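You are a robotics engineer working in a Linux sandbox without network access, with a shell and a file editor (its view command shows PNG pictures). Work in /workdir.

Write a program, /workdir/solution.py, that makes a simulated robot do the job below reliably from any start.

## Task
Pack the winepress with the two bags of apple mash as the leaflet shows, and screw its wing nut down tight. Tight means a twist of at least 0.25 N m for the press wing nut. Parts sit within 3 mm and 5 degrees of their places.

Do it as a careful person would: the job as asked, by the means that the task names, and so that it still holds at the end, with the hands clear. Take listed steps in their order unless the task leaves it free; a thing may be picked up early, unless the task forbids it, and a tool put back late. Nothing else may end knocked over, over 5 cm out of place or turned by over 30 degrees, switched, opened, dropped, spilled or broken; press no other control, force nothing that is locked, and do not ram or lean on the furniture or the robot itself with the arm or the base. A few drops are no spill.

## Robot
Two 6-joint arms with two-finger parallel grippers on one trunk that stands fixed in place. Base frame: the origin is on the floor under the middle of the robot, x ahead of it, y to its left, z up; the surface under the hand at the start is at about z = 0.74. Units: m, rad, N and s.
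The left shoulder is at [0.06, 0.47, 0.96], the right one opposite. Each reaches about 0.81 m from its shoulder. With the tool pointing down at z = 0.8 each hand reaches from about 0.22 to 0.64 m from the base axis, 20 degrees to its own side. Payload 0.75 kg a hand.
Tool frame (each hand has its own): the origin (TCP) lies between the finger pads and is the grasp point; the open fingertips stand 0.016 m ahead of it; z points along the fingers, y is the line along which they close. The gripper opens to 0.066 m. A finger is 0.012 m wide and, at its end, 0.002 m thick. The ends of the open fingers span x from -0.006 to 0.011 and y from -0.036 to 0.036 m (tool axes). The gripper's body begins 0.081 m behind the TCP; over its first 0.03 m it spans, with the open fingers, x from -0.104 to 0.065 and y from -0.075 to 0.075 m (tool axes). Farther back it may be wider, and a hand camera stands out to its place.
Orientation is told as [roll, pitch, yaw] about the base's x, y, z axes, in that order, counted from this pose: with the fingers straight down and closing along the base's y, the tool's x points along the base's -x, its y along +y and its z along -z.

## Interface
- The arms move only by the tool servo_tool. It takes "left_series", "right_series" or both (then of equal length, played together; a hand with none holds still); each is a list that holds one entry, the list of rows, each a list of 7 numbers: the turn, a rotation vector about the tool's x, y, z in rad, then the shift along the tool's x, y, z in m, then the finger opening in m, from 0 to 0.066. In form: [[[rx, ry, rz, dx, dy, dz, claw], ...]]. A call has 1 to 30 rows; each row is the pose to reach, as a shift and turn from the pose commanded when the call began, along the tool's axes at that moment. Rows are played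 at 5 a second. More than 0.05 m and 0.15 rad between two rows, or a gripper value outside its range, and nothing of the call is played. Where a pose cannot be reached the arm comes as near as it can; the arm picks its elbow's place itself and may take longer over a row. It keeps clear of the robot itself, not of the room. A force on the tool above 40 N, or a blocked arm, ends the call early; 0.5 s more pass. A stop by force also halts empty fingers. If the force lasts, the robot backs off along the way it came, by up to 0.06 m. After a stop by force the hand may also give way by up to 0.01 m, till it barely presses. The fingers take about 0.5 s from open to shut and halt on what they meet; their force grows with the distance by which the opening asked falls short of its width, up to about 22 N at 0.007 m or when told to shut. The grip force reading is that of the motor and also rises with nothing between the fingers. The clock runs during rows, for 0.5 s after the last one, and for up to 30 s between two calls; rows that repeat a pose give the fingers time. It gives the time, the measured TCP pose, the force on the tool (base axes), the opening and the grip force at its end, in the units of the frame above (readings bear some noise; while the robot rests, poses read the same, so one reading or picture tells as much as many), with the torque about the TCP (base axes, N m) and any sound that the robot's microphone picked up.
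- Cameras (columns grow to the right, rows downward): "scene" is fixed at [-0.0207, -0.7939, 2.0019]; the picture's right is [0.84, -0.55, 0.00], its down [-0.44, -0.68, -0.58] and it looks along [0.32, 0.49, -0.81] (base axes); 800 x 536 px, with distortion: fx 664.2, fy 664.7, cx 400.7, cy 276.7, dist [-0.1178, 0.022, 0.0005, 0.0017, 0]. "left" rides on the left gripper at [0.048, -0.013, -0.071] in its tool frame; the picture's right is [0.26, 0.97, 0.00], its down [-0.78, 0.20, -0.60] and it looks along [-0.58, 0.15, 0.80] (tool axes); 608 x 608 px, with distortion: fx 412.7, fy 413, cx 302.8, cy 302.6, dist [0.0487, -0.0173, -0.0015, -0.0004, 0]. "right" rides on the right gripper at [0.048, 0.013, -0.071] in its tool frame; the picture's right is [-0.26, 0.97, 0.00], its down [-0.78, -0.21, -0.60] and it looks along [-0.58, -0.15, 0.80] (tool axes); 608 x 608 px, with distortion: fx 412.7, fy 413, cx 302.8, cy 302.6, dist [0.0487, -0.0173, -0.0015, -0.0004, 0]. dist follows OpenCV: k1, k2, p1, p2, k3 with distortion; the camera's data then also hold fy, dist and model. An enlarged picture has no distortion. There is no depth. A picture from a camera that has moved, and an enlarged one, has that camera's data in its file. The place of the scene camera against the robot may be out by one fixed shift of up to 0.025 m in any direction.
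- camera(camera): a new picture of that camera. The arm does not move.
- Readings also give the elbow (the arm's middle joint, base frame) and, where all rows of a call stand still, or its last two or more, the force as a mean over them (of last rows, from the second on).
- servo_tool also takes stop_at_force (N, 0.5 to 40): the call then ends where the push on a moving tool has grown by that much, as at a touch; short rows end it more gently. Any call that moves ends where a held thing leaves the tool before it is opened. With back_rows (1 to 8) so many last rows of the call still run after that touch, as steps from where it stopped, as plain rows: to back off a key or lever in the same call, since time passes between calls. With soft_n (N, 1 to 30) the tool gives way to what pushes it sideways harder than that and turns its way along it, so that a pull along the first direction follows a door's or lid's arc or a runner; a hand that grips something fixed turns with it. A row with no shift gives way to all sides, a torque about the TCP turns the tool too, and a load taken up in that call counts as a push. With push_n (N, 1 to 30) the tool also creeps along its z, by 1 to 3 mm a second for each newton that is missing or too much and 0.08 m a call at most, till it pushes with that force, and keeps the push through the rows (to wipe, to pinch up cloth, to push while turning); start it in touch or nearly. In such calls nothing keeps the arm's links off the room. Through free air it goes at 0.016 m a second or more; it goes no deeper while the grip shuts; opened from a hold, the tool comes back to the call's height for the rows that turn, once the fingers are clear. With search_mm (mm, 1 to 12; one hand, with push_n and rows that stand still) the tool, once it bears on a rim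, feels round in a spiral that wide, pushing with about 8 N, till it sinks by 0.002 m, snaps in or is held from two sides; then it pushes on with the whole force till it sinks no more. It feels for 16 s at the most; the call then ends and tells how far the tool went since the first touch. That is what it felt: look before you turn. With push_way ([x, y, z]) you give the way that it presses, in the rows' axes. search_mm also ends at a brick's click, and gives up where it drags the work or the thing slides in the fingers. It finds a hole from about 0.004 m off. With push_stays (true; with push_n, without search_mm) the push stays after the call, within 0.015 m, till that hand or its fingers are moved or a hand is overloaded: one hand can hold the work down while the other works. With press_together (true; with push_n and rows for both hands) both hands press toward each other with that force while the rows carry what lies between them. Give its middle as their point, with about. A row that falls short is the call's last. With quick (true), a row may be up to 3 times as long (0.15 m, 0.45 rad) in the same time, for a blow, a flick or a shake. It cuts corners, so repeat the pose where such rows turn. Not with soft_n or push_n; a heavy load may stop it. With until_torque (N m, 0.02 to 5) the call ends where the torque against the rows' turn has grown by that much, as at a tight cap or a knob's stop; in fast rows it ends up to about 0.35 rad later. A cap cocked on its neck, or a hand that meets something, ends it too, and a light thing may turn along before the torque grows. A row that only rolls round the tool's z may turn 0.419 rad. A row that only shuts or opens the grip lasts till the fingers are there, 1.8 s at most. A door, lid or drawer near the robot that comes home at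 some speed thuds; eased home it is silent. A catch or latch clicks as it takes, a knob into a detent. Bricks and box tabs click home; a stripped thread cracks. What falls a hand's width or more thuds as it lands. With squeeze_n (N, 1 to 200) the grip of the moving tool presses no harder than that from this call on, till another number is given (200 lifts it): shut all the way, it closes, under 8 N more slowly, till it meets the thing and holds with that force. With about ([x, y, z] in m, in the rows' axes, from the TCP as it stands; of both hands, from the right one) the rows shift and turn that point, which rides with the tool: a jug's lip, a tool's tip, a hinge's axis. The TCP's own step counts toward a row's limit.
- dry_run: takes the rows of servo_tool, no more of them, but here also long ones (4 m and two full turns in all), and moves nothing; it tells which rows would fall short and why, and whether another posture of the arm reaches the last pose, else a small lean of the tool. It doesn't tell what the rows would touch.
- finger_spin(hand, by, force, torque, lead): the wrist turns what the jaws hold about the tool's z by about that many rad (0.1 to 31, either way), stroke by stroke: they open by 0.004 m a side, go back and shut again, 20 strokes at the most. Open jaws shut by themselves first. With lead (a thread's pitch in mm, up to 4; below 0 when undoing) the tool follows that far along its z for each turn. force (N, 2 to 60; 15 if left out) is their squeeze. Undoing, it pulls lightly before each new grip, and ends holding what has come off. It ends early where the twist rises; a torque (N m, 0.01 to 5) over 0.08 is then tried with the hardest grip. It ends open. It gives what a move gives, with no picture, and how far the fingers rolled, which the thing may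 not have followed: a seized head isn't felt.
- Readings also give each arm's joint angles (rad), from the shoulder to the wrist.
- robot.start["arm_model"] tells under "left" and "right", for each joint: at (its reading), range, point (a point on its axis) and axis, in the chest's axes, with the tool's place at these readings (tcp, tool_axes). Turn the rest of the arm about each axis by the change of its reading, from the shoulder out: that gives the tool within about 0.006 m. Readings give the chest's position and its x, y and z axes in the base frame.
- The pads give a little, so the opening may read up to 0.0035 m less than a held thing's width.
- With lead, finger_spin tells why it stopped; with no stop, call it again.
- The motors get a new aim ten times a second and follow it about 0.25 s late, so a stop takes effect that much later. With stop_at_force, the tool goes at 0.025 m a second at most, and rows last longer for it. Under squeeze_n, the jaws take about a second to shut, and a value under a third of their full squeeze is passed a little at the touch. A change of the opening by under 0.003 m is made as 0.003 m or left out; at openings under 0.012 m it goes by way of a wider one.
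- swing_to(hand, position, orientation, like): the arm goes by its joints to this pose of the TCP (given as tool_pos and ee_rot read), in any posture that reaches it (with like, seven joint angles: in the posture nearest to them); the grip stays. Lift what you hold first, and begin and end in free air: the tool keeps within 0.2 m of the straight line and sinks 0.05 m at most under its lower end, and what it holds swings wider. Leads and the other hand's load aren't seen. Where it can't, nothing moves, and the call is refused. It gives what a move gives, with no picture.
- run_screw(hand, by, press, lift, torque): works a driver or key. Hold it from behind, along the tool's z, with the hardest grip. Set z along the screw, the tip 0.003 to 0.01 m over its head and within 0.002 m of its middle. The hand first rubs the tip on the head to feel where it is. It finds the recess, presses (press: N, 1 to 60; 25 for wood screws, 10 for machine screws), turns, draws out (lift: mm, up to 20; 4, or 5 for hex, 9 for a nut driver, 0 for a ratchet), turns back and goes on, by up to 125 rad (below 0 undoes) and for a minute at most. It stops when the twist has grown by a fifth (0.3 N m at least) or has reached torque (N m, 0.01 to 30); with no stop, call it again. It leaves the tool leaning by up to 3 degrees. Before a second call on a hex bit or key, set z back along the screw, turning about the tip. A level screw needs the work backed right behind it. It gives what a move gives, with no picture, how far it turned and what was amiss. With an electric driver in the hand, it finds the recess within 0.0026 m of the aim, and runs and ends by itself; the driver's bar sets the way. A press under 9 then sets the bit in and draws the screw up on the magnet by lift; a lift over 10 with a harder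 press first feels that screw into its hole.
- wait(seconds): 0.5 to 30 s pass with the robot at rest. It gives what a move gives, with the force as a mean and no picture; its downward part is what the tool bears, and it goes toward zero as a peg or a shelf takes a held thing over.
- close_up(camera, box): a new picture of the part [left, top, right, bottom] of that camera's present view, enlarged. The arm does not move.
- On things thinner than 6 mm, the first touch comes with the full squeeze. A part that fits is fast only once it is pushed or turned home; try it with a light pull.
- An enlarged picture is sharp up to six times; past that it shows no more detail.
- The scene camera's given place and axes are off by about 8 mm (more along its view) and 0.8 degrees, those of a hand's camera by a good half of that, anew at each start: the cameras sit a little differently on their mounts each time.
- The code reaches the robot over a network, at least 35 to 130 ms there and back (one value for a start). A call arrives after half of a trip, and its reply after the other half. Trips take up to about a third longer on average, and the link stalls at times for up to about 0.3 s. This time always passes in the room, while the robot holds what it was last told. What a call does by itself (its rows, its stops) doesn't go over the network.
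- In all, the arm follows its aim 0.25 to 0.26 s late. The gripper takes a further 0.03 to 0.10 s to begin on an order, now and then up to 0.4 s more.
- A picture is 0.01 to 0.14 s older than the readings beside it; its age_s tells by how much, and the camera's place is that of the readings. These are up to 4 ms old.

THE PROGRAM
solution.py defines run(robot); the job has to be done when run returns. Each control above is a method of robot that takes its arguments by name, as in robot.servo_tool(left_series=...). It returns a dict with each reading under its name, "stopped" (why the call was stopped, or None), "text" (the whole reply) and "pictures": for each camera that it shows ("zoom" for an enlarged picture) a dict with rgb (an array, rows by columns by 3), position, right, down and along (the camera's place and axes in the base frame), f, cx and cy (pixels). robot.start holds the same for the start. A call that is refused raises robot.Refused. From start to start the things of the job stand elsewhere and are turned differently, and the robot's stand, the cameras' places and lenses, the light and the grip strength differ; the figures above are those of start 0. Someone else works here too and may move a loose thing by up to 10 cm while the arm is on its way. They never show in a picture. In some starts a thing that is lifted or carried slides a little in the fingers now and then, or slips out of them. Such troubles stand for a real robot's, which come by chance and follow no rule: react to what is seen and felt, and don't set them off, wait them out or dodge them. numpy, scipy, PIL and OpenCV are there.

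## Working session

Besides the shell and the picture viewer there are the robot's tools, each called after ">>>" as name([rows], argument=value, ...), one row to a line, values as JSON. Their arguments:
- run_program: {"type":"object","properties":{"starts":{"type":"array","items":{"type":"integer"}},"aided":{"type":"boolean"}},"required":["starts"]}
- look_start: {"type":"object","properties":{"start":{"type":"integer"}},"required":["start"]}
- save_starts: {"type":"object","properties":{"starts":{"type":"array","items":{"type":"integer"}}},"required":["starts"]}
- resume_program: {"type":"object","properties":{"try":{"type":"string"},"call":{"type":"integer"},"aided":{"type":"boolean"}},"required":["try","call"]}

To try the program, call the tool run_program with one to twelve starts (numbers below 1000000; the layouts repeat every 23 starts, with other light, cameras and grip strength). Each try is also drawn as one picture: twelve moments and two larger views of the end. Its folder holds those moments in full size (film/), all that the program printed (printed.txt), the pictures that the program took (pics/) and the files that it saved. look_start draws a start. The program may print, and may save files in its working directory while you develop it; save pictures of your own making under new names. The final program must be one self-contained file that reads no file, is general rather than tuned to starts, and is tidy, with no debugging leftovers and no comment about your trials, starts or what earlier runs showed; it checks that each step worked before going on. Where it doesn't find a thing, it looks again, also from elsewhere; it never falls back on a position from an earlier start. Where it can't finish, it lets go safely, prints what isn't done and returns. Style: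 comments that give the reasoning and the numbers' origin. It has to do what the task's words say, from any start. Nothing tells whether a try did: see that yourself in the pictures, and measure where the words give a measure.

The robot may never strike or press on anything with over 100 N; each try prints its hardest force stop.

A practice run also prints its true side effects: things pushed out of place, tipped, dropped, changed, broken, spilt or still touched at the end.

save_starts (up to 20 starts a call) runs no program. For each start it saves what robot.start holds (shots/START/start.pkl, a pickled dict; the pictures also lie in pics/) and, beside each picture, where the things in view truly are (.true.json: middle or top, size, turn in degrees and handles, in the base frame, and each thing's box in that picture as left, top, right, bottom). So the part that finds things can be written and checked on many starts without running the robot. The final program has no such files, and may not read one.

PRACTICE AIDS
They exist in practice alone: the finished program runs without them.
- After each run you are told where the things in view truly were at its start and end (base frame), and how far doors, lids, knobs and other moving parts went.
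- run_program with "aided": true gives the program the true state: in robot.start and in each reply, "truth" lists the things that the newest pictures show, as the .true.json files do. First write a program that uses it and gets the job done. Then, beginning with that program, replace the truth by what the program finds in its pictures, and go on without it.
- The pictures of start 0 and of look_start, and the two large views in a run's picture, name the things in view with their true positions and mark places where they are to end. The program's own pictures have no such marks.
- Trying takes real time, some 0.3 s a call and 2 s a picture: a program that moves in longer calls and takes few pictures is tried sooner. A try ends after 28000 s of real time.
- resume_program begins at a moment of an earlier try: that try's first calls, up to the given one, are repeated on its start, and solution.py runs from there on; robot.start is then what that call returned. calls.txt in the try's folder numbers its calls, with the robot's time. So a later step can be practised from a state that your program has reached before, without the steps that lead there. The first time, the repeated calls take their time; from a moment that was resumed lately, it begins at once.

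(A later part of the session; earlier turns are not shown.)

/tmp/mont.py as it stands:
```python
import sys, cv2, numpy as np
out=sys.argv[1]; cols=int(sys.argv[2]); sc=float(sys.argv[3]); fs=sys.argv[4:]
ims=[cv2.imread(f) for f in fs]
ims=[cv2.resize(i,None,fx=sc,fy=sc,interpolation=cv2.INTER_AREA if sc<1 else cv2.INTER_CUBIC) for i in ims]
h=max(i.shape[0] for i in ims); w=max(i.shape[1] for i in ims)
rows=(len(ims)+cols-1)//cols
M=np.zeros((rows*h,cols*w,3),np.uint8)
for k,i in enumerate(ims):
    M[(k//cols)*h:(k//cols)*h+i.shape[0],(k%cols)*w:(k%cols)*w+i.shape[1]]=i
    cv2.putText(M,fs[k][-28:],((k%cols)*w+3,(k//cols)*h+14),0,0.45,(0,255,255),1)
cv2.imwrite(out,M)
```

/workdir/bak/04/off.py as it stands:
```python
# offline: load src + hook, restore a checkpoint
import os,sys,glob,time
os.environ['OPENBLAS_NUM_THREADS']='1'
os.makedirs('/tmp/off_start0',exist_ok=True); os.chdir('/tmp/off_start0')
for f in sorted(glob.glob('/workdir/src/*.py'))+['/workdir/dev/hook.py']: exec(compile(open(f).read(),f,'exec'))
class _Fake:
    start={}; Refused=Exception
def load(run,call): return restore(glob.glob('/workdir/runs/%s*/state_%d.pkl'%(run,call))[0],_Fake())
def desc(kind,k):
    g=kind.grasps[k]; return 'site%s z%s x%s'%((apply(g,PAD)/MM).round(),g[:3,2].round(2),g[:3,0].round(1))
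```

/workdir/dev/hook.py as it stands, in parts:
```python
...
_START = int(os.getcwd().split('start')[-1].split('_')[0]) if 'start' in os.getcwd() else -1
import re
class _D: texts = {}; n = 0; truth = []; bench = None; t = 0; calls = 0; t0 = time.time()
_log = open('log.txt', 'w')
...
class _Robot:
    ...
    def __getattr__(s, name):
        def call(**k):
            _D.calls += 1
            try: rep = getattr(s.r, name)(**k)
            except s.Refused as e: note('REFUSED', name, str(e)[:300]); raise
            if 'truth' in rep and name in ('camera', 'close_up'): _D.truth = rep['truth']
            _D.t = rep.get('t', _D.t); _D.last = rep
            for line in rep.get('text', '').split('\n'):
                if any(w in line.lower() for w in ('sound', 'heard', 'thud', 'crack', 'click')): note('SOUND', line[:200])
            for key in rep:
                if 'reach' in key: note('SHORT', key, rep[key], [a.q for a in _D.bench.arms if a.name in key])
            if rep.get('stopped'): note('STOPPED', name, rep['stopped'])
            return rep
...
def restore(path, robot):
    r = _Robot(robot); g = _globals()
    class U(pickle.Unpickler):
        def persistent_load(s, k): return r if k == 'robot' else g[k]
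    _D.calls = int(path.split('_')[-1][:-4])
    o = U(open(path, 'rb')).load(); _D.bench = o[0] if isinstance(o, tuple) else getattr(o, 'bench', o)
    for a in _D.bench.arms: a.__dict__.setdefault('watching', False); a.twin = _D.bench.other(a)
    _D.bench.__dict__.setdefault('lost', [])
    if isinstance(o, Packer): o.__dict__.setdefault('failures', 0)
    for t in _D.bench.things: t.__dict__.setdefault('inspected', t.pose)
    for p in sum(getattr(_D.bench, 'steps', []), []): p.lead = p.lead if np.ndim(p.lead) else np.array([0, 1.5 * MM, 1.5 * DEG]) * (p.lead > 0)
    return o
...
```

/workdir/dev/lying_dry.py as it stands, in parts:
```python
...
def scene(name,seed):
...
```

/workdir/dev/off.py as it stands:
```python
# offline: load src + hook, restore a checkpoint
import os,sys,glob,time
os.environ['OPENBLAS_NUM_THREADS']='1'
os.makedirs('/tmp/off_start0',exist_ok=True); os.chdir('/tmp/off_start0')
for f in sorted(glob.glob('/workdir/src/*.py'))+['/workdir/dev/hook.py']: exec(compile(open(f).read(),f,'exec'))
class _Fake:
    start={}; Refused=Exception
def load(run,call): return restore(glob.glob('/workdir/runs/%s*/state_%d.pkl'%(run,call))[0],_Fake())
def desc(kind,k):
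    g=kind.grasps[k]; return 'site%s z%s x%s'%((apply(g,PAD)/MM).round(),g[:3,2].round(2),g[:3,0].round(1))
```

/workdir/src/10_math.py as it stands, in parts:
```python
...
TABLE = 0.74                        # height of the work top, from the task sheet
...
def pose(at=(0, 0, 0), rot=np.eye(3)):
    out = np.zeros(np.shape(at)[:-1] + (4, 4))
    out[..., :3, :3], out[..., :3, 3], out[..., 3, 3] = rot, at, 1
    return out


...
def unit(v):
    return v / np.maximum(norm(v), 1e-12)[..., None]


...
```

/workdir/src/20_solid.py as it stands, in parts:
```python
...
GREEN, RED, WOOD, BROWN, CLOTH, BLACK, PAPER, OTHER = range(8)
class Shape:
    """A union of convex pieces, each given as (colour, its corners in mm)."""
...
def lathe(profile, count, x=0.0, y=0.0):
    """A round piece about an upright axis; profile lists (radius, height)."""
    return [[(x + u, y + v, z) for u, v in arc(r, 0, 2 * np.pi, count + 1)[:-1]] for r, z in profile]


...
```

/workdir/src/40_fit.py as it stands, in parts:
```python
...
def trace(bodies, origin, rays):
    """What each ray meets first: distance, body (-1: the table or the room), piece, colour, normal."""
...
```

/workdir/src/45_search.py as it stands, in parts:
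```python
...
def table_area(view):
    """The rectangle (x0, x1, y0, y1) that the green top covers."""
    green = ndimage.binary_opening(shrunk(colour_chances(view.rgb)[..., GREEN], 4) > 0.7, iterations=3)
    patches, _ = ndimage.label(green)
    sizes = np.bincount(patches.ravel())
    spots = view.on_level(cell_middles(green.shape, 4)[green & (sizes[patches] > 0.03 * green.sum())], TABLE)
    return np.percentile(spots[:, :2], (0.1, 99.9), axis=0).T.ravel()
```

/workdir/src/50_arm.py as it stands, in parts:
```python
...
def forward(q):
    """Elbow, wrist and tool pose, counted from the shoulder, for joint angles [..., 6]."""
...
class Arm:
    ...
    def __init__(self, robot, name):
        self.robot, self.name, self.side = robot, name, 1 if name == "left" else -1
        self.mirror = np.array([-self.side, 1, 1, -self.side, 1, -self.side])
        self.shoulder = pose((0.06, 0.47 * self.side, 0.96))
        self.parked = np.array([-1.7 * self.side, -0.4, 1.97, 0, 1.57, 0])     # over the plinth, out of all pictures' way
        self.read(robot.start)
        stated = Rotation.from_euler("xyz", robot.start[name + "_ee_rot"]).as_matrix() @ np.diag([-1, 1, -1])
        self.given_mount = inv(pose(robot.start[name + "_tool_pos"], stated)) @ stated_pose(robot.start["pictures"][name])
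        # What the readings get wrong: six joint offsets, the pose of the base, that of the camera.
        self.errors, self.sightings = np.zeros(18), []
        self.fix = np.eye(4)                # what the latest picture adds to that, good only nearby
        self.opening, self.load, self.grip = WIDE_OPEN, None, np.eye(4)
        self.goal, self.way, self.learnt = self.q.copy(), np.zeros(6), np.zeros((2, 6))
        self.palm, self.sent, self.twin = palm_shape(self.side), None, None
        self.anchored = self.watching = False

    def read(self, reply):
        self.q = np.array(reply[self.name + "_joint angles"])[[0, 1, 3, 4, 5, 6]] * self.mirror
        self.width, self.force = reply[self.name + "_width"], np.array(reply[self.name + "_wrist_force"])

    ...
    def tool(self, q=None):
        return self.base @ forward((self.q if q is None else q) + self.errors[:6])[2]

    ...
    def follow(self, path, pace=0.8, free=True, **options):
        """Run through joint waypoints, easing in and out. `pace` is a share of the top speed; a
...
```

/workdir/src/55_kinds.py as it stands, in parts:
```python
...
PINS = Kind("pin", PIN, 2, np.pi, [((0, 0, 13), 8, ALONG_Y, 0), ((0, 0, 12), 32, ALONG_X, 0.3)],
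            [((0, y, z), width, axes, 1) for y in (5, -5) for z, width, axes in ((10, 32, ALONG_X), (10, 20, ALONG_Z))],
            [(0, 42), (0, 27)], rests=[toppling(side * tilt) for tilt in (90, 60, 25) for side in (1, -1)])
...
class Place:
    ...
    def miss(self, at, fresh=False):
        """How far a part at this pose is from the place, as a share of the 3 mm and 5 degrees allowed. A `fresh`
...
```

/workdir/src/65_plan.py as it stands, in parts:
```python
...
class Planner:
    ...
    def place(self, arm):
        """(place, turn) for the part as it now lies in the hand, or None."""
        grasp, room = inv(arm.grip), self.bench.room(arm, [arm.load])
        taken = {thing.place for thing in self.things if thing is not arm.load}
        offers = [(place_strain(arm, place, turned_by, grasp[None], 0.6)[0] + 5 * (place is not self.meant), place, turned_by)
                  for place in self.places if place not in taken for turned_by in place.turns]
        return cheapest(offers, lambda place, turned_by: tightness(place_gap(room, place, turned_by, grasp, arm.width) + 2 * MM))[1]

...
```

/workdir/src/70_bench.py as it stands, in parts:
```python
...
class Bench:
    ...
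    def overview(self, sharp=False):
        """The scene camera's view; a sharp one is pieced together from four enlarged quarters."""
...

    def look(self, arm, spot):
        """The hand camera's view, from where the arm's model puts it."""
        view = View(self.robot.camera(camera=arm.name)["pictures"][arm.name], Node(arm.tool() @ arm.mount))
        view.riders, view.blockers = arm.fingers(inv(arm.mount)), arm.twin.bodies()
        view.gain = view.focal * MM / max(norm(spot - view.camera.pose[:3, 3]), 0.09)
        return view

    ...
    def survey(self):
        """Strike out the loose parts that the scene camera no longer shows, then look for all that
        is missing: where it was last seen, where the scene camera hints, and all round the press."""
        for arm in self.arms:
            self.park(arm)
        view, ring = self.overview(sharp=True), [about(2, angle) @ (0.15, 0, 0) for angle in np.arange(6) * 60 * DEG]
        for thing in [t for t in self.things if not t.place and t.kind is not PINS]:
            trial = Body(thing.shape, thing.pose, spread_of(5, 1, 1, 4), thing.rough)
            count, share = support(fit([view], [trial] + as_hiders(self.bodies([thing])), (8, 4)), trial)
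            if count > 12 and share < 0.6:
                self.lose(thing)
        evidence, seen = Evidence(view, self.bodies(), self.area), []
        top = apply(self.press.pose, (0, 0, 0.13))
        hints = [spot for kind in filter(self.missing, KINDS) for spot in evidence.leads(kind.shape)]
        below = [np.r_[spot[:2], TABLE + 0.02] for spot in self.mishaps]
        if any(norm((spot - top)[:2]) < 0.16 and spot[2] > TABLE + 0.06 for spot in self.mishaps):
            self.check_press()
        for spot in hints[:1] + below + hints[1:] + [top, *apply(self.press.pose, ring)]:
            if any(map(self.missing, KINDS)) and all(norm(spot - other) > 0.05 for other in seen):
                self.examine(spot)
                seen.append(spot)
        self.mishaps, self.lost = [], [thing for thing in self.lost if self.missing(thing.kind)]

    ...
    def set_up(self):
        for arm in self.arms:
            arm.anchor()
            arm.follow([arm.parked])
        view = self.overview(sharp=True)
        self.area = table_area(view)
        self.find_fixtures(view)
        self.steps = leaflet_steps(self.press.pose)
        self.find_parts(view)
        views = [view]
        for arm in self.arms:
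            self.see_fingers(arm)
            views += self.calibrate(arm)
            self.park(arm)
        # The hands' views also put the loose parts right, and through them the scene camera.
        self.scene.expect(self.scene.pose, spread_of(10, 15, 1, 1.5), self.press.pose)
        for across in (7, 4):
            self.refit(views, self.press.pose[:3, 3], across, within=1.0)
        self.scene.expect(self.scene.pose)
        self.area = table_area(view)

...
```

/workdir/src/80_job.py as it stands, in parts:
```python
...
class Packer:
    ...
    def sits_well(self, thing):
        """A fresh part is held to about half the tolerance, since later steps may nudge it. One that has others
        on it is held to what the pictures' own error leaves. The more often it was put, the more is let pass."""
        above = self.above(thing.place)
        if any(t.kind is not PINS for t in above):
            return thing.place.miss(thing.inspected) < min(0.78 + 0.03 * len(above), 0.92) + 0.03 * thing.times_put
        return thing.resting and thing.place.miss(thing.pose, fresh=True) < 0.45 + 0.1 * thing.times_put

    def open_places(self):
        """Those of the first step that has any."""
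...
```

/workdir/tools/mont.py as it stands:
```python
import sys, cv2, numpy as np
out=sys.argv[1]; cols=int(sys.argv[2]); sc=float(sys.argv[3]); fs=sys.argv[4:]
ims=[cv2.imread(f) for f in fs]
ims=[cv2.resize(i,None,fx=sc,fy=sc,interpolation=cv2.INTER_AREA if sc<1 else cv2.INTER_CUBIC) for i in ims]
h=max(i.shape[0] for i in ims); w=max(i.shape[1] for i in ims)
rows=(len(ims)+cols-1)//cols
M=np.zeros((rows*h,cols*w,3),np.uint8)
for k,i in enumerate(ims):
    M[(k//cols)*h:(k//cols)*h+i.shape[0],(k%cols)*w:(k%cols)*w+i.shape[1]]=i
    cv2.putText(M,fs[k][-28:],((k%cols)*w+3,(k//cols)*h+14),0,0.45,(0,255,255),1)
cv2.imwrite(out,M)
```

```bash
cd /workdir && python3 - <<'E'
import json,glob,numpy as np
seen={}
for f in sorted(glob.glob('runs/*/pics/000_scene.json'))+sorted(glob.glob('shots/*/pics/000_scene.json')):
    d=json.load(open(f)); k=tuple(np.round(d['position'],2))
    if k not in seen: seen[k]=(f.split('/')[1],np.round(d['along'],2),round(d['f']))
P=np.array(list(seen)); print(len(P),P.min(0),P.max(0),P.mean(0),P.std(0))
for k,v in sorted(seen.items(),key=lambda kv:kv[0][0])[:10]: print(np.array(k),*v)
for k,v in sorted(seen.items(),key=lambda kv:kv[0][0])[-3:]: print(np.array(k),*v)
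print(json.load(open('runs/036_start209/pics/000_scene.json')))
E
```

```text
67 [-0.68 -1.66  1.46] [0.33 0.16 2.25] [ 0.14238806 -0.31044776  1.91149254] [0.15713944 0.32236733 0.15034541]
[-0.68 -1.66  2.25] 021_start4607 [ 0.46  0.64 -0.61] 664
[-0.28 -0.83  1.8 ] 036_start209 [ 0.46  0.56 -0.68] 664
[-0.21 -1.11  1.66] 034_start11504 [ 0.41  0.7  -0.58] 664
[-0.13  0.08  2.17] 002_start2 [ 0.36 -0.06 -0.93] 664
[-0.12 -0.95  1.92] 031_start9208 [ 0.4   0.55 -0.74] 664
[-0.04 -0.73  1.98] 036_start212 [ 0.33  0.5  -0.8 ] 630
[-0.02 -0.79  2.  ] 011_start0 [ 0.32  0.49 -0.81] 664
[-0.01 -1.21  1.58] 005_start15 [ 0.32  0.79 -0.53] 664
[ 0.02 -0.05  1.89] 025_start110 [ 0.35  0.04 -0.94] 664
[ 0.03 -0.34  2.17] 020_start14 [ 0.25  0.23 -0.94] 664
[ 0.29 -0.26  1.88] 020_start17 [ 0.14  0.2  -0.97] 510
[ 0.29 -0.39  1.85] 024_start105 [ 0.11  0.27 -0.96] 512
[ 0.33 -0.3   1.89] 036_start213 [ 0.14  0.26 -0.96] 460
{'position': [-0.2795, -0.8282, 1.7982], 'right': [0.7708, -0.6371, 0.0], 'down': [-0.4355, -0.5268, -0.7299], 'along': [0.465, 0.5626, -0.6835], 'f': 664.2, 'cx': 400.7, 'cy': 276.7, 'fy': 664.7, 'dist': [-0.1178, 0.022, 0.0005, 0.0017, 0], 'model': 'radial', 'age_s': 0.09}
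```

```bash
cd /workdir && cat > dev/park_dbg.py <<'E'
exec(open('/workdir/dev/off.py').read())
import json
P=load('036_start208',63) if glob.glob('/workdir/runs/036_start208/state_63.pkl') else restore(sorted(glob.glob('/workdir/runs/036_start208/state_*.pkl'),key=lambda f:int(f.split('_')[-1][:-4]))[0],_Fake())
b=P.bench; L,R=b.arms
for a in b.arms: a.errors[:]=0; a.fix=np.eye(4)
seen={}
for f in sorted(glob.glob('/workdir/runs/*/pics/000_scene.json')):
    d=json.load(open(f)); seen[tuple(np.round(d['position'],2))]=f.split('/')[3]
cams=np.array(list(seen))
g=np.stack(np.meshgrid(np.arange(.28,.74,.02),np.arange(-.62,.43,.02),[TABLE+.02]),-1).reshape(-1,3)
pr=np.stack(np.meshgrid(np.arange(.35,.65,.02),np.arange(-.25,.1,.02),[TABLE+.03]),-1).reshape(-1,3)
def hid(arm,q):
    bodies=arm.bodies(np.array(q,float),0.066)
    for x in bodies[3:]: x.shape=Shape([(BLACK,lathe([(55,-40),(55,x.shape.half[2]*2e3-10)],8))])
    return np.array([[ (trace(bodies,c,unit(p-c))[1]>=0).mean() for p in (g,pr)] for c in cams])
if __name__=='__main__':
  for arm in (R,L):
    for q in [(1.7,-.4,1.97,0,1.57,0),(2.1,-.4,1.97,0,1.57,0),(1.7,-.9,2.3,0,1.2,0),(1.7,-1.2,2.5,0,0.9,0),(1.7,-1.5,2.8,0,0.7,0),(2.0,-1.2,2.5,0,0.9,0),(1.7,0.3,1.7,0,0.6,0),(2.0,0.3,1.7,0,.6,0),(2.3,0.3,1.9,0,.4,0),(2.8,0.3,1.9,0,.4,0),(-1.7,0.3,1.7,0,0.6,0),(-1.7,-.4,1.97,0,1.57,0)]:
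        q=np.array(q); q[0]*=-arm.side; h=hid(arm,q); e,w,t=forward(q)
        print(arm.name,q,'elbow',e+arm.shoulder[:3,3],'tcp',t[:3,3]+arm.shoulder[:3,3],'all mean %.3f max %.2f press mean %.3f max %.2f  n>5%%: %d'%(h[:,0].mean(),h[:,0].max(),h[:,1].mean(),h[:,1].max(),(h[:,0]>.05).sum()))
E
python3 dev/park_dbg.py; python3 - <<'E'
import json,numpy as np
d=json.load(open('/workdir/runs/036_start209/pics/007_scene.json'))
for u,v,z in ((135,385,.83),(25,230,.83),(215,192,.83),(520,510,.83)):
    x,y=(u-d['cx'])/d['f'],(v-d['cy'])/d['f']; r2=x*x+y*y; x,y=x/(1-.1178*r2),y/(1-.1178*r2)
    r=np.array(d['right'])*x+np.array(d['down'])*y+d['along']; print(np.round(d['position']+r*(z-d['position'][2])/r[2],2))
E
python3 tools/mont.py v/a.png 3 0.55 runs/021_start4607/pics/007_scene.png runs/034_start11504/pics/007_scene.png runs/031_start9208/pics/007_scene.png runs/036_start212/pics/007_scene.png runs/025_start110/pics/007_scene.png runs/036_start213/pics/007_scene.png
```

```text
right [ 1.7  -0.4   1.97  0.    1.57  0.  ] elbow [ 0.07 -0.53  1.26] tcp [ 0.03 -0.23  1.06] all mean 0.016 max 0.37 press mean 0.017 max 0.53  n>5%: 3
right [ 2.1  -0.4   1.97  0.    1.57  0.  ] elbow [ 0.09 -0.52  1.26] tcp [-0.06 -0.26  1.06] all mean 0.017 max 0.34 press mean 0.019 max 0.55  n>5%: 4
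right [ 1.7 -0.9  2.3  0.   1.2  0. ] elbow [ 0.09 -0.67  1.19] tcp [ 0.03 -0.27  1.07] all mean 0.018 max 0.37 press mean 0.022 max 0.51  n>5%: 4
right [ 1.7 -1.2  2.5  0.   0.9  0. ] elbow [ 0.09 -0.73  1.12] tcp [ 0.04 -0.28  1.09] all mean 0.014 max 0.34 press mean 0.012 max 0.34  n>5%: 3
right [ 1.7 -1.5  2.8  0.   0.7  0. ] elbow [ 0.1  -0.76  1.04] tcp [ 0.04 -0.3   1.04] all mean 0.006 max 0.17 press mean 0.002 max 0.10  n>5%: 3
right [ 2.  -1.2  2.5  0.   0.9  0. ] elbow [ 0.17 -0.7   1.12] tcp [-0.02 -0.29  1.09] all mean 0.022 max 0.44 press mean 0.019 max 0.46  n>5%: 6
right [1.7 0.3 1.7 0.  0.6 0. ] elbow [ 0.04 -0.33  1.23] tcp [-0.01  0.05  0.93] all mean 0.005 max 0.16 press mean 0.002 max 0.08  n>5%: 3
right [2.  0.3 1.7 0.  0.6 0. ] elbow [-0.   -0.34  1.23] tcp [-0.16  0.    0.93] all mean 0.003 max 0.11 press mean 0.000 max 0.01  n>5%: 1
right [2.3 0.3 1.9 0.  0.4 0. ] elbow [-0.04 -0.36  1.23] tcp [-0.27 -0.1   0.88] all mean 0.001 max 0.06 press mean 0.000 max 0.00  n>5%: 1
right [2.8 0.3 1.9 0.  0.4 0. ] elbow [-0.08 -0.42  1.23] tcp [-0.4  -0.31  0.88] all mean 0.000 max 0.01 press mean 0.000 max 0.00  n>5%: 0
right [-1.7  0.3  1.7  0.   0.6  0. ] elbow [ 0.04 -0.61  1.23] tcp [-0.01 -0.99  0.93] all mean 0.007 max 0.19 press mean 0.009 max 0.33  n>5%: 3
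right [-1.7  -0.4   1.97  0.    1.57  0.  ] elbow [ 0.07 -0.41  1.26] tcp [ 0.03 -0.71  1.06] all mean 0.018 max 0.40 press mean 0.024 max 0.53  n>5%: 3
left [-1.7  -0.4   1.97  0.    1.57  0.  ] elbow [0.07 0.53 1.26] tcp [0.03 0.23 1.06] all mean 0.000 max 0.00 press mean 0.000 max 0.00  n>5%: 0
left [-2.1  -0.4   1.97  0.    1.57  0.  ] elbow [0.09 0.52 1.26] tcp [-0.06  0.26  1.06] all mean 0.000 max 0.00 press mean 0.000 max 0.00  n>5%: 0
left [-1.7 -0.9  2.3  0.   1.2  0. ] elbow [0.09 0.67 1.19] tcp [0.03 0.27 1.07] all mean 0.000 max 0.00 press mean 0.000 max 0.00  n>5%: 0
left [-1.7 -1.2  2.5  0.   0.9  0. ] elbow [0.09 0.73 1.12] tcp [0.04 0.28 1.09] all mean 0.000 max 0.00 press mean 0.000 max 0.00  n>5%: 0
left [-1.7 -1.5  2.8  0.   0.7  0. ] elbow [0.1  0.76 1.04] tcp [0.04 0.3  1.04] all mean 0.000 max 0.00 press mean 0.000 max 0.00  n>5%: 0
left [-2.  -1.2  2.5  0.   0.9  0. ] elbow [0.17 0.7  1.12] tcp [-0.02  0.29  1.09] all mean 0.000 max 0.00 press mean 0.000 max 0.00  n>5%: 0
left [-1.7  0.3  1.7  0.   0.6  0. ] elbow [0.04 0.33 1.23] tcp [-0.01 -0.05  0.93] all mean 0.000 max 0.00 press mean 0.000 max 0.00  n>5%: 0
left [-2.   0.3  1.7  0.   0.6  0. ] elbow [-0.    0.34  1.23] tcp [-0.16 -0.    0.93] all mean 0.000 max 0.00 press mean 0.000 max 0.00  n>5%: 0
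left [-2.3  0.3  1.9  0.   0.4  0. ] elbow [-0.04  0.36  1.23] tcp [-0.27  0.1   0.88] all mean 0.000 max 0.00 press mean 0.000 max 0.00  n>5%: 0
left [-2.8  0.3  1.9  0.   0.4  0. ] elbow [-0.08  0.42  1.23] tcp [-0.4   0.31  0.88] all mean 0.000 max 0.00 press mean 0.000 max 0.00  n>5%: 0
left [1.7 0.3 1.7 0.  0.6 0. ] elbow [0.04 0.61 1.23] tcp [-0.01  0.99  0.93] all mean 0.000 max 0.00 press mean 0.000 max 0.00  n>5%: 0
left [ 1.7  -0.4   1.97  0.    1.57  0.  ] elbow [0.07 0.41 1.26] tcp [0.03 0.71 1.06] all mean 0.000 max 0.00 press mean 0.000 max 0.00  n>5%: 0
[-0.19  0.06  0.83]
[-0.21  0.67  0.83]
[0.22 0.5  0.83]
[ 0.18 -0.56  0.83][ WARN:0@0.007] global loadsave.cpp:275 findDecoder imread_('runs/021_start4607/pics/007_scene.png'): can't open/read file: check file path/integrity
[ WARN:0@0.007] global loadsave.cpp:275 findDecoder imread_('runs/034_start11504/pics/007_scene.png'): can't open/read file: check file path/integrity
[ WARN:0@0.007] global loadsave.cpp:275 findDecoder imread_('runs/031_start9208/pics/007_scene.png'): can't open/read file: check file path/integrity
[ WARN:0@0.020] global loadsave.cpp:275 findDecoder imread_('runs/025_start110/pics/007_scene.png'): can't open/read file: check file path/integrity
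[ WARN:0@0.020] global loadsave.cpp:275 findDecoder imread_('runs/036_start213/pics/007_scene.png'): can't open/read file: check file path/integrity
Traceback (most recent call last):
  File "/workdir/tools/mont.py", line 4, in <module>
    ims=[cv2.resize(i,None,fx=sc,fy=sc,interpolation=cv2.INTER_AREA if sc<1 else cv2.INTER_CUBIC) for i in ims]
         ~~~~~~~~~~^^^^^^^^^^^^^^^^^^^^^^^^^^^^^^^^^^^^^^^^^^^^^^^^^^^^^^^^^^^^^^^^^^^^^^^^^^^^^^
cv2.error: OpenCV(4.12.0) /io/opencv/modules/imgproc/src/resize.cpp:4208: error: (-215:Assertion failed) !ssize.empty() in function 'resize'
```

View /workdir/v/a.png

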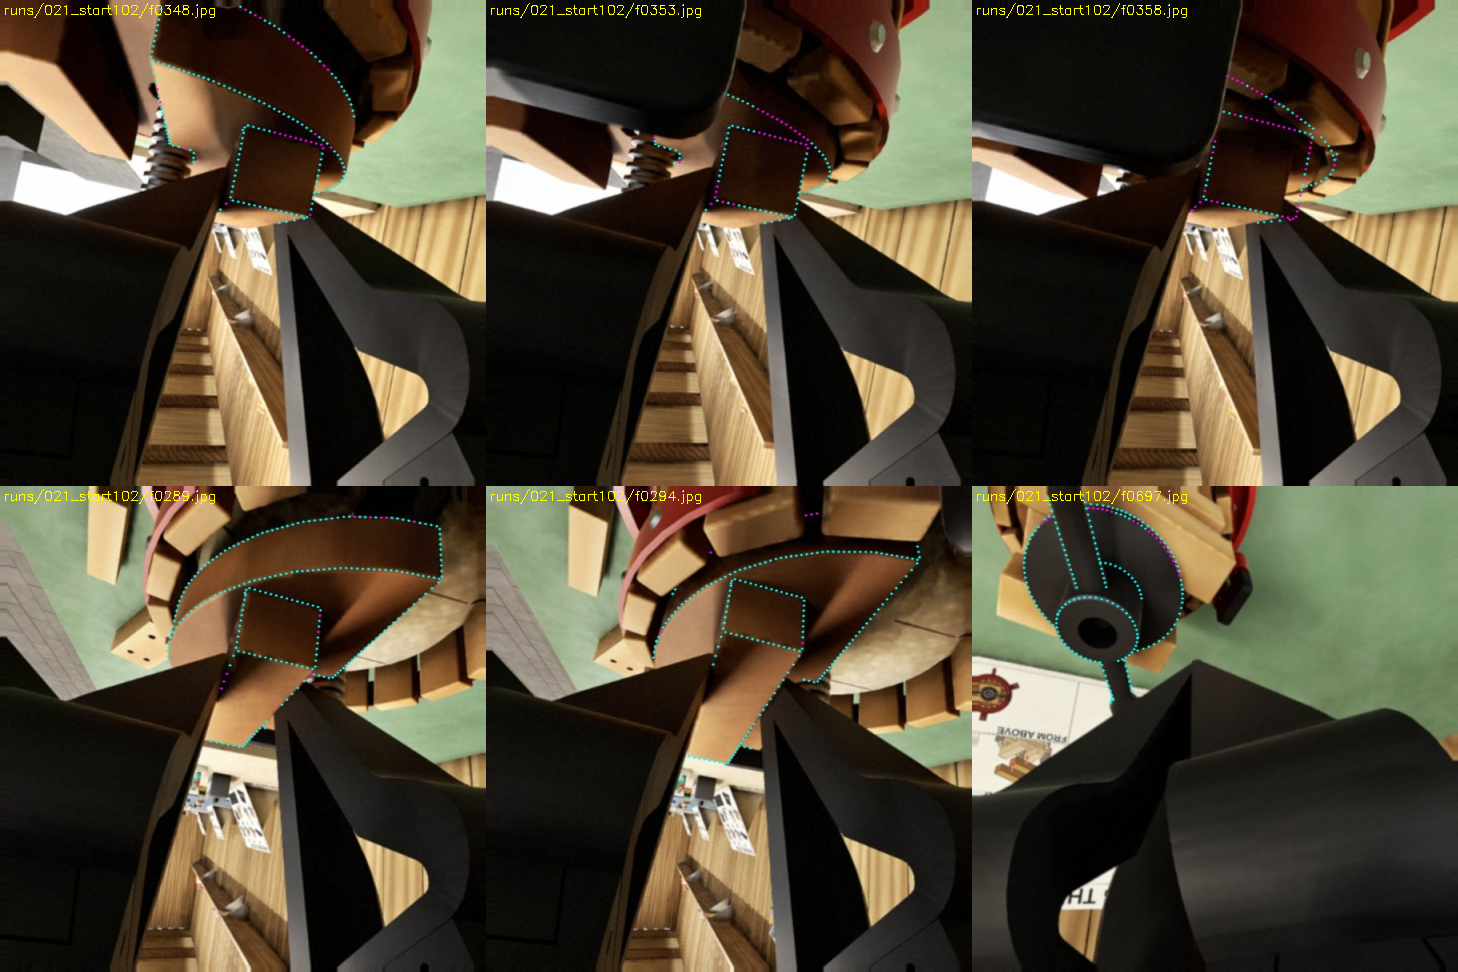

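```bash
cd /workdir && fs=""; for r in 021_start4607 034_start11504 031_start9208 036_start212 005_start15 036_start213; do fs="$fs $(ls runs/$r/pics/*_scene.png | sed -n 2p)"; done; echo $fs; python3 tools/mont.py v/a.png 3 0.6 $fs; for r in 021_start4607 034_start11504 031_start9208; do head -1 runs/$r/log.txt | cut -c1-200; done
```

```text
runs/021_start4607/pics/006_scene.png runs/034_start11504/pics/006_scene.png runs/031_start9208/pics/006_scene.png runs/036_start212/pics/007_scene.png runs/005_start15/pics/004_scene.png runs/036_start213/pics/006_scene.png
[9 10] survey f51 press [ 0.45 -0.16] 0.3 area [ 0.22  0.96 -0.84  0.5 ] cpu 14 missing ['bag', 'board']
[9 10] survey f43 press [ 0.42 -0.17] -0.2 area [ 0.19  0.92 -0.84  0.48] cpu 8 missing ['bag']
[9 10] survey f32 press [ 0.46 -0.18] -0.1 area [ 0.24  0.96 -0.85  0.48] cpu 7 missing []
```

View /workdir/v/a.png

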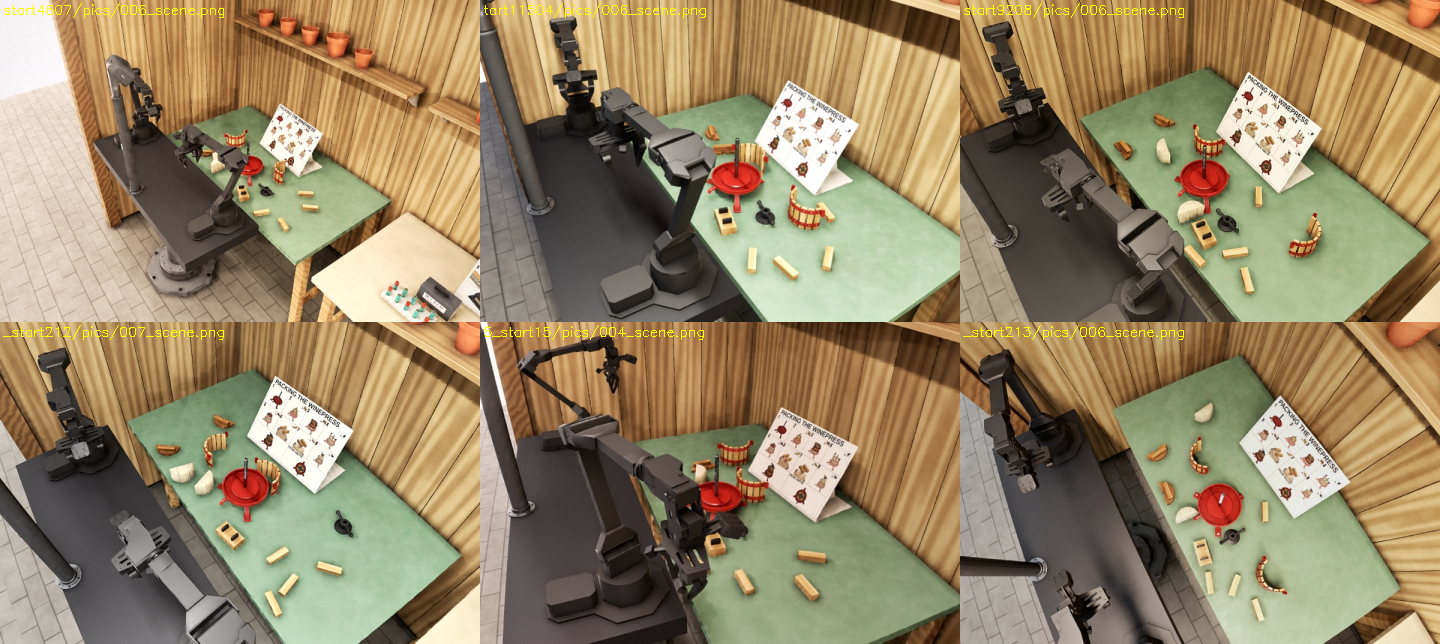

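```bash
cd /workdir && for s in 216 213; do grep -E "PICK pin|PUT.*pin|PUT.*basket|CHECKED|TROUBLE|STRAIGHT" runs/036_start$s/log.txt | cut -c1-150; echo; done
```

```text
[172 248] SET STRAIGHT
[276 385] CHECKED
[350 469] PUT f168 basket half True 1215 0.83 <0.5 -0.1 0.2 | -0.1 -0.1 0.4> TRUE ? real 378
[463 664] PUT f206 basket half True 1721 0.82 <0.2 -0.8 0.2 | 0.0 -0.0 -0.2> TRUE ? real 539
[476 698] PUT f212 basket half True 1056 0.91 <0.1 -1.1 0.0 | -0.0 -0.0 -0.3> TRUE ? real 560
[476 698] PUT f216 basket half True 1198 0.86 <0.5 0.4 0.1 | -0.0 -0.0 0.3> TRUE ? real 568
[476 698] CHECKED
[477 698] PICK pin right [ 0.41 -0.29  0.77] site [ 0.  0. 13.] lean 10 
[547 788] PUT f247 pin True 161 0.69 <0.4 0.1 -0.0 | -0.0 -0.0 -0.5> TRUE ? real 633
[548 788] PICK pin right [ 0.41 -0.24  0.77] site [ 0.  0. 13.] lean 44 
[619 872] PUT f279 pin True 184 0.83 <-0.2 -0.3 0.0 | 0.0 0.0 0.6> TRUE ? real 702
[630 900] PUT f285 basket half True 770 0.86 <-0.9 0.4 0.0 | 0.0 -0.0 -0.4> TRUE ? real 718
[630 900] PUT f289 basket half True 1417 0.86 <0.3 -0.1 0.0 | 0.0 -0.0 -0.3> TRUE ? real 722
[630 900] PUT f291 pin True 136 0.88 <-0.0 0.1 -0.0 | -0.0 0.0 0.4> TRUE ? real 725
[630 900] PUT f293 pin True 134 0.90 <-0.9 0.6 -0.0 | 0.0 -0.0 0.8> TRUE ? real 728
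[630 900] CHECKED
[642 927] TROUBLE f295 the board is not where it was
[770 1131] TROUBLE f360 the left arm was stopped: stopped in row 26 (left hand): the held thing left the tool; the commanded pose is now the measured 
[804 1183] TROUBLE f389 the left arm was stopped: stopped in row 13 (left hand): the held thing left the tool; the commanded pose is now the measured 
[944 1385] PUT f465 basket half True 544 0.87 <0.4 0.9 -0.0 | -0.0 -0.0 0.0> TRUE ? real 1091
[944 1385] PUT f467 basket half True 1302 0.89 <0.8 -0.1 -0.0 | -0.0 0.0 -0.1> TRUE ? real 1094
[944 1385] PUT f469 pin True 106 0.85 <0.0 -0.4 0.0 | -0.0 0.0 3.1> TRUE ? real 1096
[944 1385] PUT f471 pin True 98 0.93 <-0.3 0.3 0.0 | 0.0 -0.0 2.5> TRUE ? real 1097
[944 1385] CHECKED
[969 1423] TROUBLE f479 the right arm was stopped: stopped in row 20 (right hand): the held thing left the tool; the commanded pose is now the measure
[1122 1632] PUT f554 basket half True 599 0.87 <0.4 0.9 -0.0 | -0.0 0.0 0.1> TRUE ? real 1259
[1122 1632] PUT f556 basket half True 1002 0.89 <0.9 -0.1 -0.0 | -0.0 0.0 -0.0> TRUE ? real 1261
[1122 1632] PUT f558 pin True 99 0.84 <0.0 -0.3 0.0 | -0.0 0.0 4.0> TRUE ? real 1263
[1122 1632] PUT f560 pin True 143 0.88 <-0.2 0.4 -0.0 | 0.0 -0.0 2.6> TRUE ? real 1264
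[1122 1632] CHECKED
[1244 1788] PUT f614 basket half True 451 0.85 <0.6 0.9 0.0 | 0.0 -0.0 -0.2> TRUE ? real 1374
[1244 1788] PUT f616 basket half True 1030 0.89 <0.8 -0.2 -0.0 | 0.0 0.0 -0.1> TRUE ? real 1375
[1244 1788] PUT f618 pin True 75 0.87 <0.1 -0.4 -0.0 | -0.0 0.0 3.4> TRUE ? real 1376
[1244 1788] PUT f620 pin True 146 0.92 <-0.3 0.5 -0.0 | 0.0 -0.0 2.5> TRUE ? real 1378
[1244 1788] CHECKED
[1492 2210] PUT f674 basket half True 375 0.87 <0.4 1.0 0.0 | -0.0 0.0 -0.0> TRUE ? real 1558
[1492 2210] PUT f676 basket half True 757 0.86 <0.8 -0.2 -0.0 | 0.0 0.0 0.0> TRUE ? real 1559
[1492 2210] PUT f678 pin True 46 0.83 <0.3 -0.5 -0.0 | 0.0 0.0 3.5> TRUE ? real 1560
[1492 2210] PUT f680 pin True 129 0.91 <-0.1 0.4 0.0 | -0.0 -0.0 2.4> TRUE ? real 1562
[1492 2210] CHECKED

[115 224] TROUBLE f91 the bag is not where it was
[161 303] TROUBLE f140 the bag is not where it was
[258 470] CHECKED
[347 559] PUT f232 basket half True 1403 0.83 <-0.3 0.2 0.2 | -0.0 -0.1 -0.1> TRUE ? real 464
[448 690] PUT f265 basket half True 1102 0.84 <-0.0 1.1 0.1 | 0.0 0.0 0.0> TRUE ? real 560
[462 728] PUT f271 basket half True 963 0.88 <-0.2 1.1 -0.0 | 0.0 -0.0 0.0> TRUE ? real 579
[462 728] PUT f273 basket half True 1150 0.85 <-0.4 0.5 0.1 | -0.0 -0.0 -0.0> TRUE ? real 582
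[462 728] CHECKED
[463 728] PICK pin right [ 0.38 -0.22  0.77] site [ 0.  0. 13.] lean 20 
[525 806] PUT f300 pin True 170 0.83 <-0.7 -0.7 0.0 | 0.0 -0.0 0.5> TRUE ? real 642
[526 806] PICK pin right [ 0.37 -0.27  0.77] site [ 0.  0. 13.] lean 44 
[598 897] PUT f326 pin True 162 0.55 <-0.9 0.7 -0.0 | 0.0 -0.0 -0.3> TRUE ? real 720
[612 940] PUT f332 basket half True 1012 0.85 <-1.0 0.2 -0.0 | -0.0 0.0 -0.5> TRUE ? real 740
[612 940] PUT f334 basket half True 1091 0.79 <1.2 -0.8 0.0 | 0.0 -0.0 -0.8> TRUE ? real 743
[612 940] PUT f336 pin True 145 0.82 <-1.9 0.7 0.0 | 0.0 -0.0 0.1> TRUE ? real 745
[612 940] PUT f338 pin True 101 0.87 <-0.9 0.4 -0.0 | 0.0 -0.0 -0.1> TRUE ? real 746
[612 940] CHECKED
[613 940] PICK pin right [ 0.52 -0.19  0.88] site [ 0.  0. 13.] lean 20 
[643 979] PUT f354 pin True 183 0.82 <-0.9 -0.6 0.0 | 0.0 -0.0 -0.7> TRUE ? real 778
[643 979] SET STRAIGHT
[653 1006] PUT f360 basket half True 984 0.84 <-0.7 -0.2 -0.0 | -0.0 0.0 -0.1> TRUE ? real 796
[653 1006] PUT f362 basket half True 1107 0.83 <0.2 -0.2 0.0 | 0.0 -0.0 -0.3> TRUE ? real 798
[653 1006] PUT f364 pin True 132 0.89 <-0.9 -0.7 0.0 | 0.0 -0.0 -1.2> TRUE ? real 802
[653 1006] PUT f366 pin True 107 0.79 <-0.7 -0.0 0.0 | 0.0 -0.0 0.0> TRUE ? real 804
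[653 1006] CHECKED
[840 1251] PUT f432 basket half True 609 0.83 <-0.2 0.1 -0.0 | -0.0 -0.0 -0.0> TRUE ? real 1008
[840 1251] PUT f434 basket half True 1162 0.86 <0.7 0.7 -0.0 | -0.0 0.0 -0.6> TRUE ? real 1012
[840 1251] PUT f436 pin True 122 0.87 <-0.9 -0.4 -0.0 | 0.0 -0.0 2.9> TRUE ? real 1014
[840 1251] PUT f438 pin True 139 0.84 <-0.4 -0.9 0.0 | 0.0 -0.0 0.8> TRUE ? real 1018
[840 1251] CHECKED
[1010 1481] PUT f498 basket half True 529 0.87 <-0.2 0.0 -0.0 | 0.0 -0.0 -0.2> TRUE ? real 1179
[1010 1481] PUT f502 basket half True 1036 0.83 <0.9 0.6 0.0 | 0.0 -0.0 -0.6> TRUE ? real 1185
[1010 1481] PUT f504 pin True 105 0.86 <-1.0 -0.4 0.0 | 0.0 -0.0 2.8> TRUE ? real 1189
[1010 1481] PUT f506 pin True 94 0.79 <-0.4 -0.9 -0.0 | -0.0 0.0 1.1> TRUE ? real 1193
[1010 1481] CHECKED
[1119 1636] PUT f550 basket half True 439 0.77 <0.0 0.2 0.0 | 0.0 -0.0 0.2> TRUE ? real 1286
[1119 1636] PUT f554 basket half True 938 0.84 <0.8 0.5 0.0 | -0.0 -0.0 -0.8> TRUE ? real 1292
[1119 1636] PUT f556 pin True 42 0.71 <-1.0 -0.4 -0.0 | 0.0 -0.0 2.6> TRUE ? real 1296
[1119 1636] PUT f558 pin True 149 0.88 <-0.3 -0.7 0.0 | 0.0 -0.0 0.7> TRUE ? real 1301
[1119 1636] CHECKED
[1375 2057] PUT f614 basket half True 516 0.79 <-0.3 -0.0 -0.0 | -0.0 0.0 -0.0> TRUE ? real 1490
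[1375 2057] PUT f616 basket half True 750 0.83 <0.9 0.5 0.0 | 0.0 0.0 -0.7> TRUE ? real 1491
[1375 2057] PUT f618 pin True 80 0.76 <-1.0 -0.5 -0.0 | -0.0 -0.0 2.0> TRUE ? real 1492
[1375 2057] PUT f620 pin True 90 0.80 <-0.5 -0.6 -0.0 | -0.0 -0.0 0.9> TRUE ? real 1493
[1375 2057] CHECKED
```

```bash
cd /workdir && python3 - <<'E'
import sys
sys.path.insert(0,'/workdir/tools'); from ed import *
sub('50','''        self.parked = np.array([-1.7 * self.side, -0.4, 1.97, 0, 1.57, 0])     # over the plinth, out of all pictures' way
''','''        # Parked, the hand is over the plinth. From there it can swing on, folded so as to pass the pole
        # at the plinth's back, and stretch out behind the robot.
        self.parked, *self.retreat = np.array([(-1.7 * self.side, -0.4, 1.97, 0, 1.57, 0), (-2.8 * self.side, -0.4, 1.97, 0, 1.57, 0),
                                               (-2.8 * self.side, 0.35, 1.5, 0, 1.1, 0)])
''')
sub('70','''    def look(self, arm, spot):
''','''    def clear_overview(self):
        """A sharp one of the whole top. A parked arm that still hides some of it gets out of the way meanwhile."""
        eye, spots = self.scene.pose[:3, 3], np.stack(np.meshgrid(np.arange(0.22, 0.8, 0.03), np.arange(-0.6, 0.6, 0.03), TABLE), -1)
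        in_the_way = [arm for arm in self.arms if trace(arm.bodies(), eye, unit(spots.reshape(-1, 3) - eye))[1].max() >= 0]
        for arm in in_the_way:
            arm.follow(arm.retreat)
        view = self.overview(sharp=True)
        for arm in in_the_way:
            arm.follow([arm.retreat[0], arm.parked])
        return view

    def look(self, arm, spot):
''')
sub('70',"view, ring = self.overview(sharp=True), [","view, ring = self.clear_overview(), [")
sub('70',"""        view = self.overview(sharp=True)
        self.area = table_area(view)
        self.find_fixtures""","""        view = self.clear_overview()
        self.area = table_area(view)
        self.find_fixtures""")
cut('80','''        """A fresh part is held to about half''','''        return thing.resting and thing.place.miss(thing.pose, fresh''','''        """A fresh part is held to about half the tolerance, since later steps may nudge it. One that has others
        on it is held to what the pictures' own error leaves; for a pin, which is small, that is less.
        The more often it was put, the more is let pass."""
        above = self.above(thing.place)
        if any(t.kind is not PINS for t in above):
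            share = 0.7 if thing.kind is PINS else min(0.78 + 0.03 * len(above), 0.92)
            return thing.place.miss(thing.inspected) < share + 0.03 * thing.times_put
''')
sub('dev/hook.py',"""import re
class _D:""","""if os.path.exists('/workdir/dev/normal.txt'): _START %= 2300
import re
class _D:""")
sub('dev/hook.py',"""            _D.calls += 1
            try: rep""","""            _D.calls += 1
            if time.time() - _D.t0 > 3000 and not getattr(_D, 'cut', 0): _D.cut = 1; raise RuntimeError('dev time limit')
            try: rep""")
sub('dev/hook.py',"a.__dict__.setdefault('watching', False);","a.__dict__.setdefault('watching', False); a.__dict__.setdefault('retreat', [a.parked]);")
E
cat > /tmp/t.py <<'E'
exec(open('/workdir/dev/park_dbg.py').read().split("if __name__")[0])
spots=np.stack(np.meshgrid(np.arange(0.22, 0.8, 0.03), np.arange(-0.6, 0.6, 0.03), TABLE), -1).reshape(-1,3)
for arm in (R,L):
  for q in [(1.7,-.4,1.97,0,1.57,0),(2.8,.35,1.5,0,1.1,0)]:
    q=np.array(q); q[0]*=-arm.side
    n=np.array([(trace(arm.bodies(q),c,unit(spots-c))[1]>=0).sum() for c in cams]); print(arm.name,q,np.sort(n)[-14:],(n>0).sum(),len(n), arm.tool(q)[:3,3])
E
python3 /tmp/t.py
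```

```text
right [ 1.7  -0.4   1.97  0.    1.57  0.  ] [  0   0   0   0   0   0   0   3   7  29  43 197 215 218] 7 63 [ 0.03 -0.23  1.06]
right [2.8  0.35 1.5  0.   1.1  0.  ] [ 0  0  0  0  0  0  0  0  0  0  0  0  0 30] 1 63 [-0.4  -0.31  0.94]
left [-1.7  -0.4   1.97  0.    1.57  0.  ] [0 0 0 0 0 0 0 0 0 0 0 0 0 0] 0 63 [0.03 0.23 1.06]
left [-2.8   0.35  1.5   0.    1.1   0.  ] [0 0 0 0 0 0 0 0 0 0 0 0 0 0] 0 63 [-0.4   0.31  0.94]
```

```bash
cd /workdir && grep -n -B7 -A6 "was blocked" runs/036_start212/log.txt | cut -c1-190 | head -40; echo; grep -n -A14 "TROUBLE" runs/036_start213/log.txt | cut -c1-150 | head -40; grep -E "EXAMINE|MADE OUT|LOSE|TROUBLE" runs/036_start215/log.txt | cut -c1-150
```

```text
366-[1076 1510] CHECKED
367-[1076 1510] checkpoint 1076
368-[1077 1510] PICK wing nut right [ 0.7  -0.32  0.76] site [ 0.  0. 22.] lean 44 
369-[1081 1533]   locate f514 wing nut 206 0.95 err ?
370-[1087 1539]   locate f515 wing nut 412 0.94 err ?
371-[1093 1545]   locate f516 wing nut 738 0.90 err ?
372-[1096 1548]   load f517 True 0.90 slid <-0.2 -0.2 0.1 | -0.2 -0.3 -1.9> err ? f491 267 0.83 fix [-0.7  0.5  0.4] 0.14 w 31.3 F [10.   0.7 -6.9]
373:[1097 1552] STOPPED servo_tool stopped in row 10 (right hand): the arm was blocked; the commanded pose is now the measured one
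374:[1097 1552] TROUBLE f517 the right arm was stopped: stopped in row 10 (right hand): the arm was blocked; the commanded pose is now the measured one
375-[1101 1555]   load f523 True 0.90 slid <-0.0 -0.3 0.2 | -6.2 -8.5 2.9> err ?  w 30.4 F [ 4.4  0.5 -6.7]
376-[1103 1560]   load f524 True 0.94 slid <-0.0 -0.3 0.2 | -6.6 -8.9 3.3> err ?  w 30.4 F [ 2.8  2.6 -5.7]
377-[1110 1569]   locate f525 wing nut 218 0.92 err ?
378-[1110 1569] SET DOWN True
379-[1118 1577] survey done; missing [] cpu 166
380-[1118 1577] checkpoint 1118

56:[115 224] TROUBLE f91 the bag is not where it was
57-[115 224]   locate f91 bag 101 0.25 err ?
58-[132 260] EXAMINE [0.72 0.23 0.76] 3
59-[132 260] MADE OUT f124 bag [0.72 0.22 0.78] up [0. 0. 1.] err ?
60-[132 260] survey done; missing [] cpu 34
61-[132 260] checkpoint 132
62-[133 260] PICK bag left [0.72 0.22 0.78] site [31.  0. 54.] lean 43 ROLL
63-[135 265]   locate f125 bag 101 1.00 err ?
64-[138 268]   locate f126 bag 243 0.96 err ?
65-[144 274]   locate f127 bag 383 0.97 err ?
66-[152 282]   load f133 True 0.72 slid <0.3 4.4 -2.8 | 7.2 1.2 -2.2> err ? f88 440 0.87 fix [-0.8  0.8 -1.4] 0.22 w 46.8 F [ 5.  -1.5 -3.6]
67-[156 295]   load f139 True 0.56 slid <0.2 4.6 -2.9 | 7.3 1.4 -2.4> err ?  w 46.8 F [ 0.7 -1.9 -1.4]
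68-[161 303] LOSE bag [0.46 0.03 0.77]
69:[161 303] TROUBLE f140 the bag is not where it was
70-[161 303]   locate f140 bag 92 0.12 err ?
71-[176 331] EXAMINE [0.45 0.05 0.76] 3
72-[176 331] MADE OUT f174 bag [0.46 0.05 0.78] up [0. 0. 1.] err ?
73-[176 331] survey done; missing [] cpu 42
74-[176 331] checkpoint 176
75-[177 331] PICK bag right [0.46 0.05 0.78] site [ 30. -21.  56.] lean 36 
76-[181 349]   locate f175 bag 88 1.00 err ?
77-[186 354]   locate f176 bag 194 1.00 err ?
78-[191 358]   locate f177 bag 328 1.00 err ?
79-[195 363]   load f178 True 0.98 slid <-0.5 0.6 0.2 | -0.1 -0.4 0.6> err ?  w 41.2 F [ 3.4  7.1 -4.4]
80-[205 411]   watch True [ -9. 132. 134.]
81-[207 411]   load f180 True 0.94 slid <-0.3 1.4 -0.9 | 0.0 -1.5 1.1> err ? f179 412 0.83 fix [-0.5  0.1 -1.5] 0.36 w 41.2 F [-2.1 -1.5 -1.9]
82-[211 414]   load f182 True 0.93 slid <-0.7 1.3 -1.2 | -0.1 -1.0 0.7> err ? f181 394 0.84 fix [-0.7 -0.  -1.3] 0.32 w 41.2 F [-6.2 -2.8 -2.8]
83-[211 414]  guided <-0.1 -0.8 -0.4 | -0.4 0.9 -0.9> true ?
[72 177] EXAMINE [ 0.31 -0.38  0.75] 3
[72 177] MADE OUT f97 block [ 0.31 -0.38  0.75] up [0. 0. 1.] err ?
[330 505] EXAMINE [ 0.51 -0.15  0.87] 3
[553 771] EXAMINE [ 0.51 -0.15  0.87] 3
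[736 1025] EXAMINE [ 0.51 -0.15  0.87] 3
[946 1369] EXAMINE [ 0.51 -0.15  0.87] 3
[1099 1567] EXAMINE [ 0.51 -0.15  0.87] 3
[1174 1666] TROUBLE f531 the right arm was stopped: stopped in row 10 (right hand): the held thing left the tool; the commanded pose is now the measur
[1177 1669] LOSE block [ 0.52 -0.48  0.77]
[1195 1707] EXAMINE [ 0.48 -0.51  0.75] 3
[1195 1707] MADE OUT f557 block [ 0.48 -0.51  0.75] up [0. 0. 1.] err ?
[1262 1810] EXAMINE [ 0.51 -0.15  0.87] 3
[1529 2240] EXAMINE [ 0.51 -0.15  0.87] 3
```

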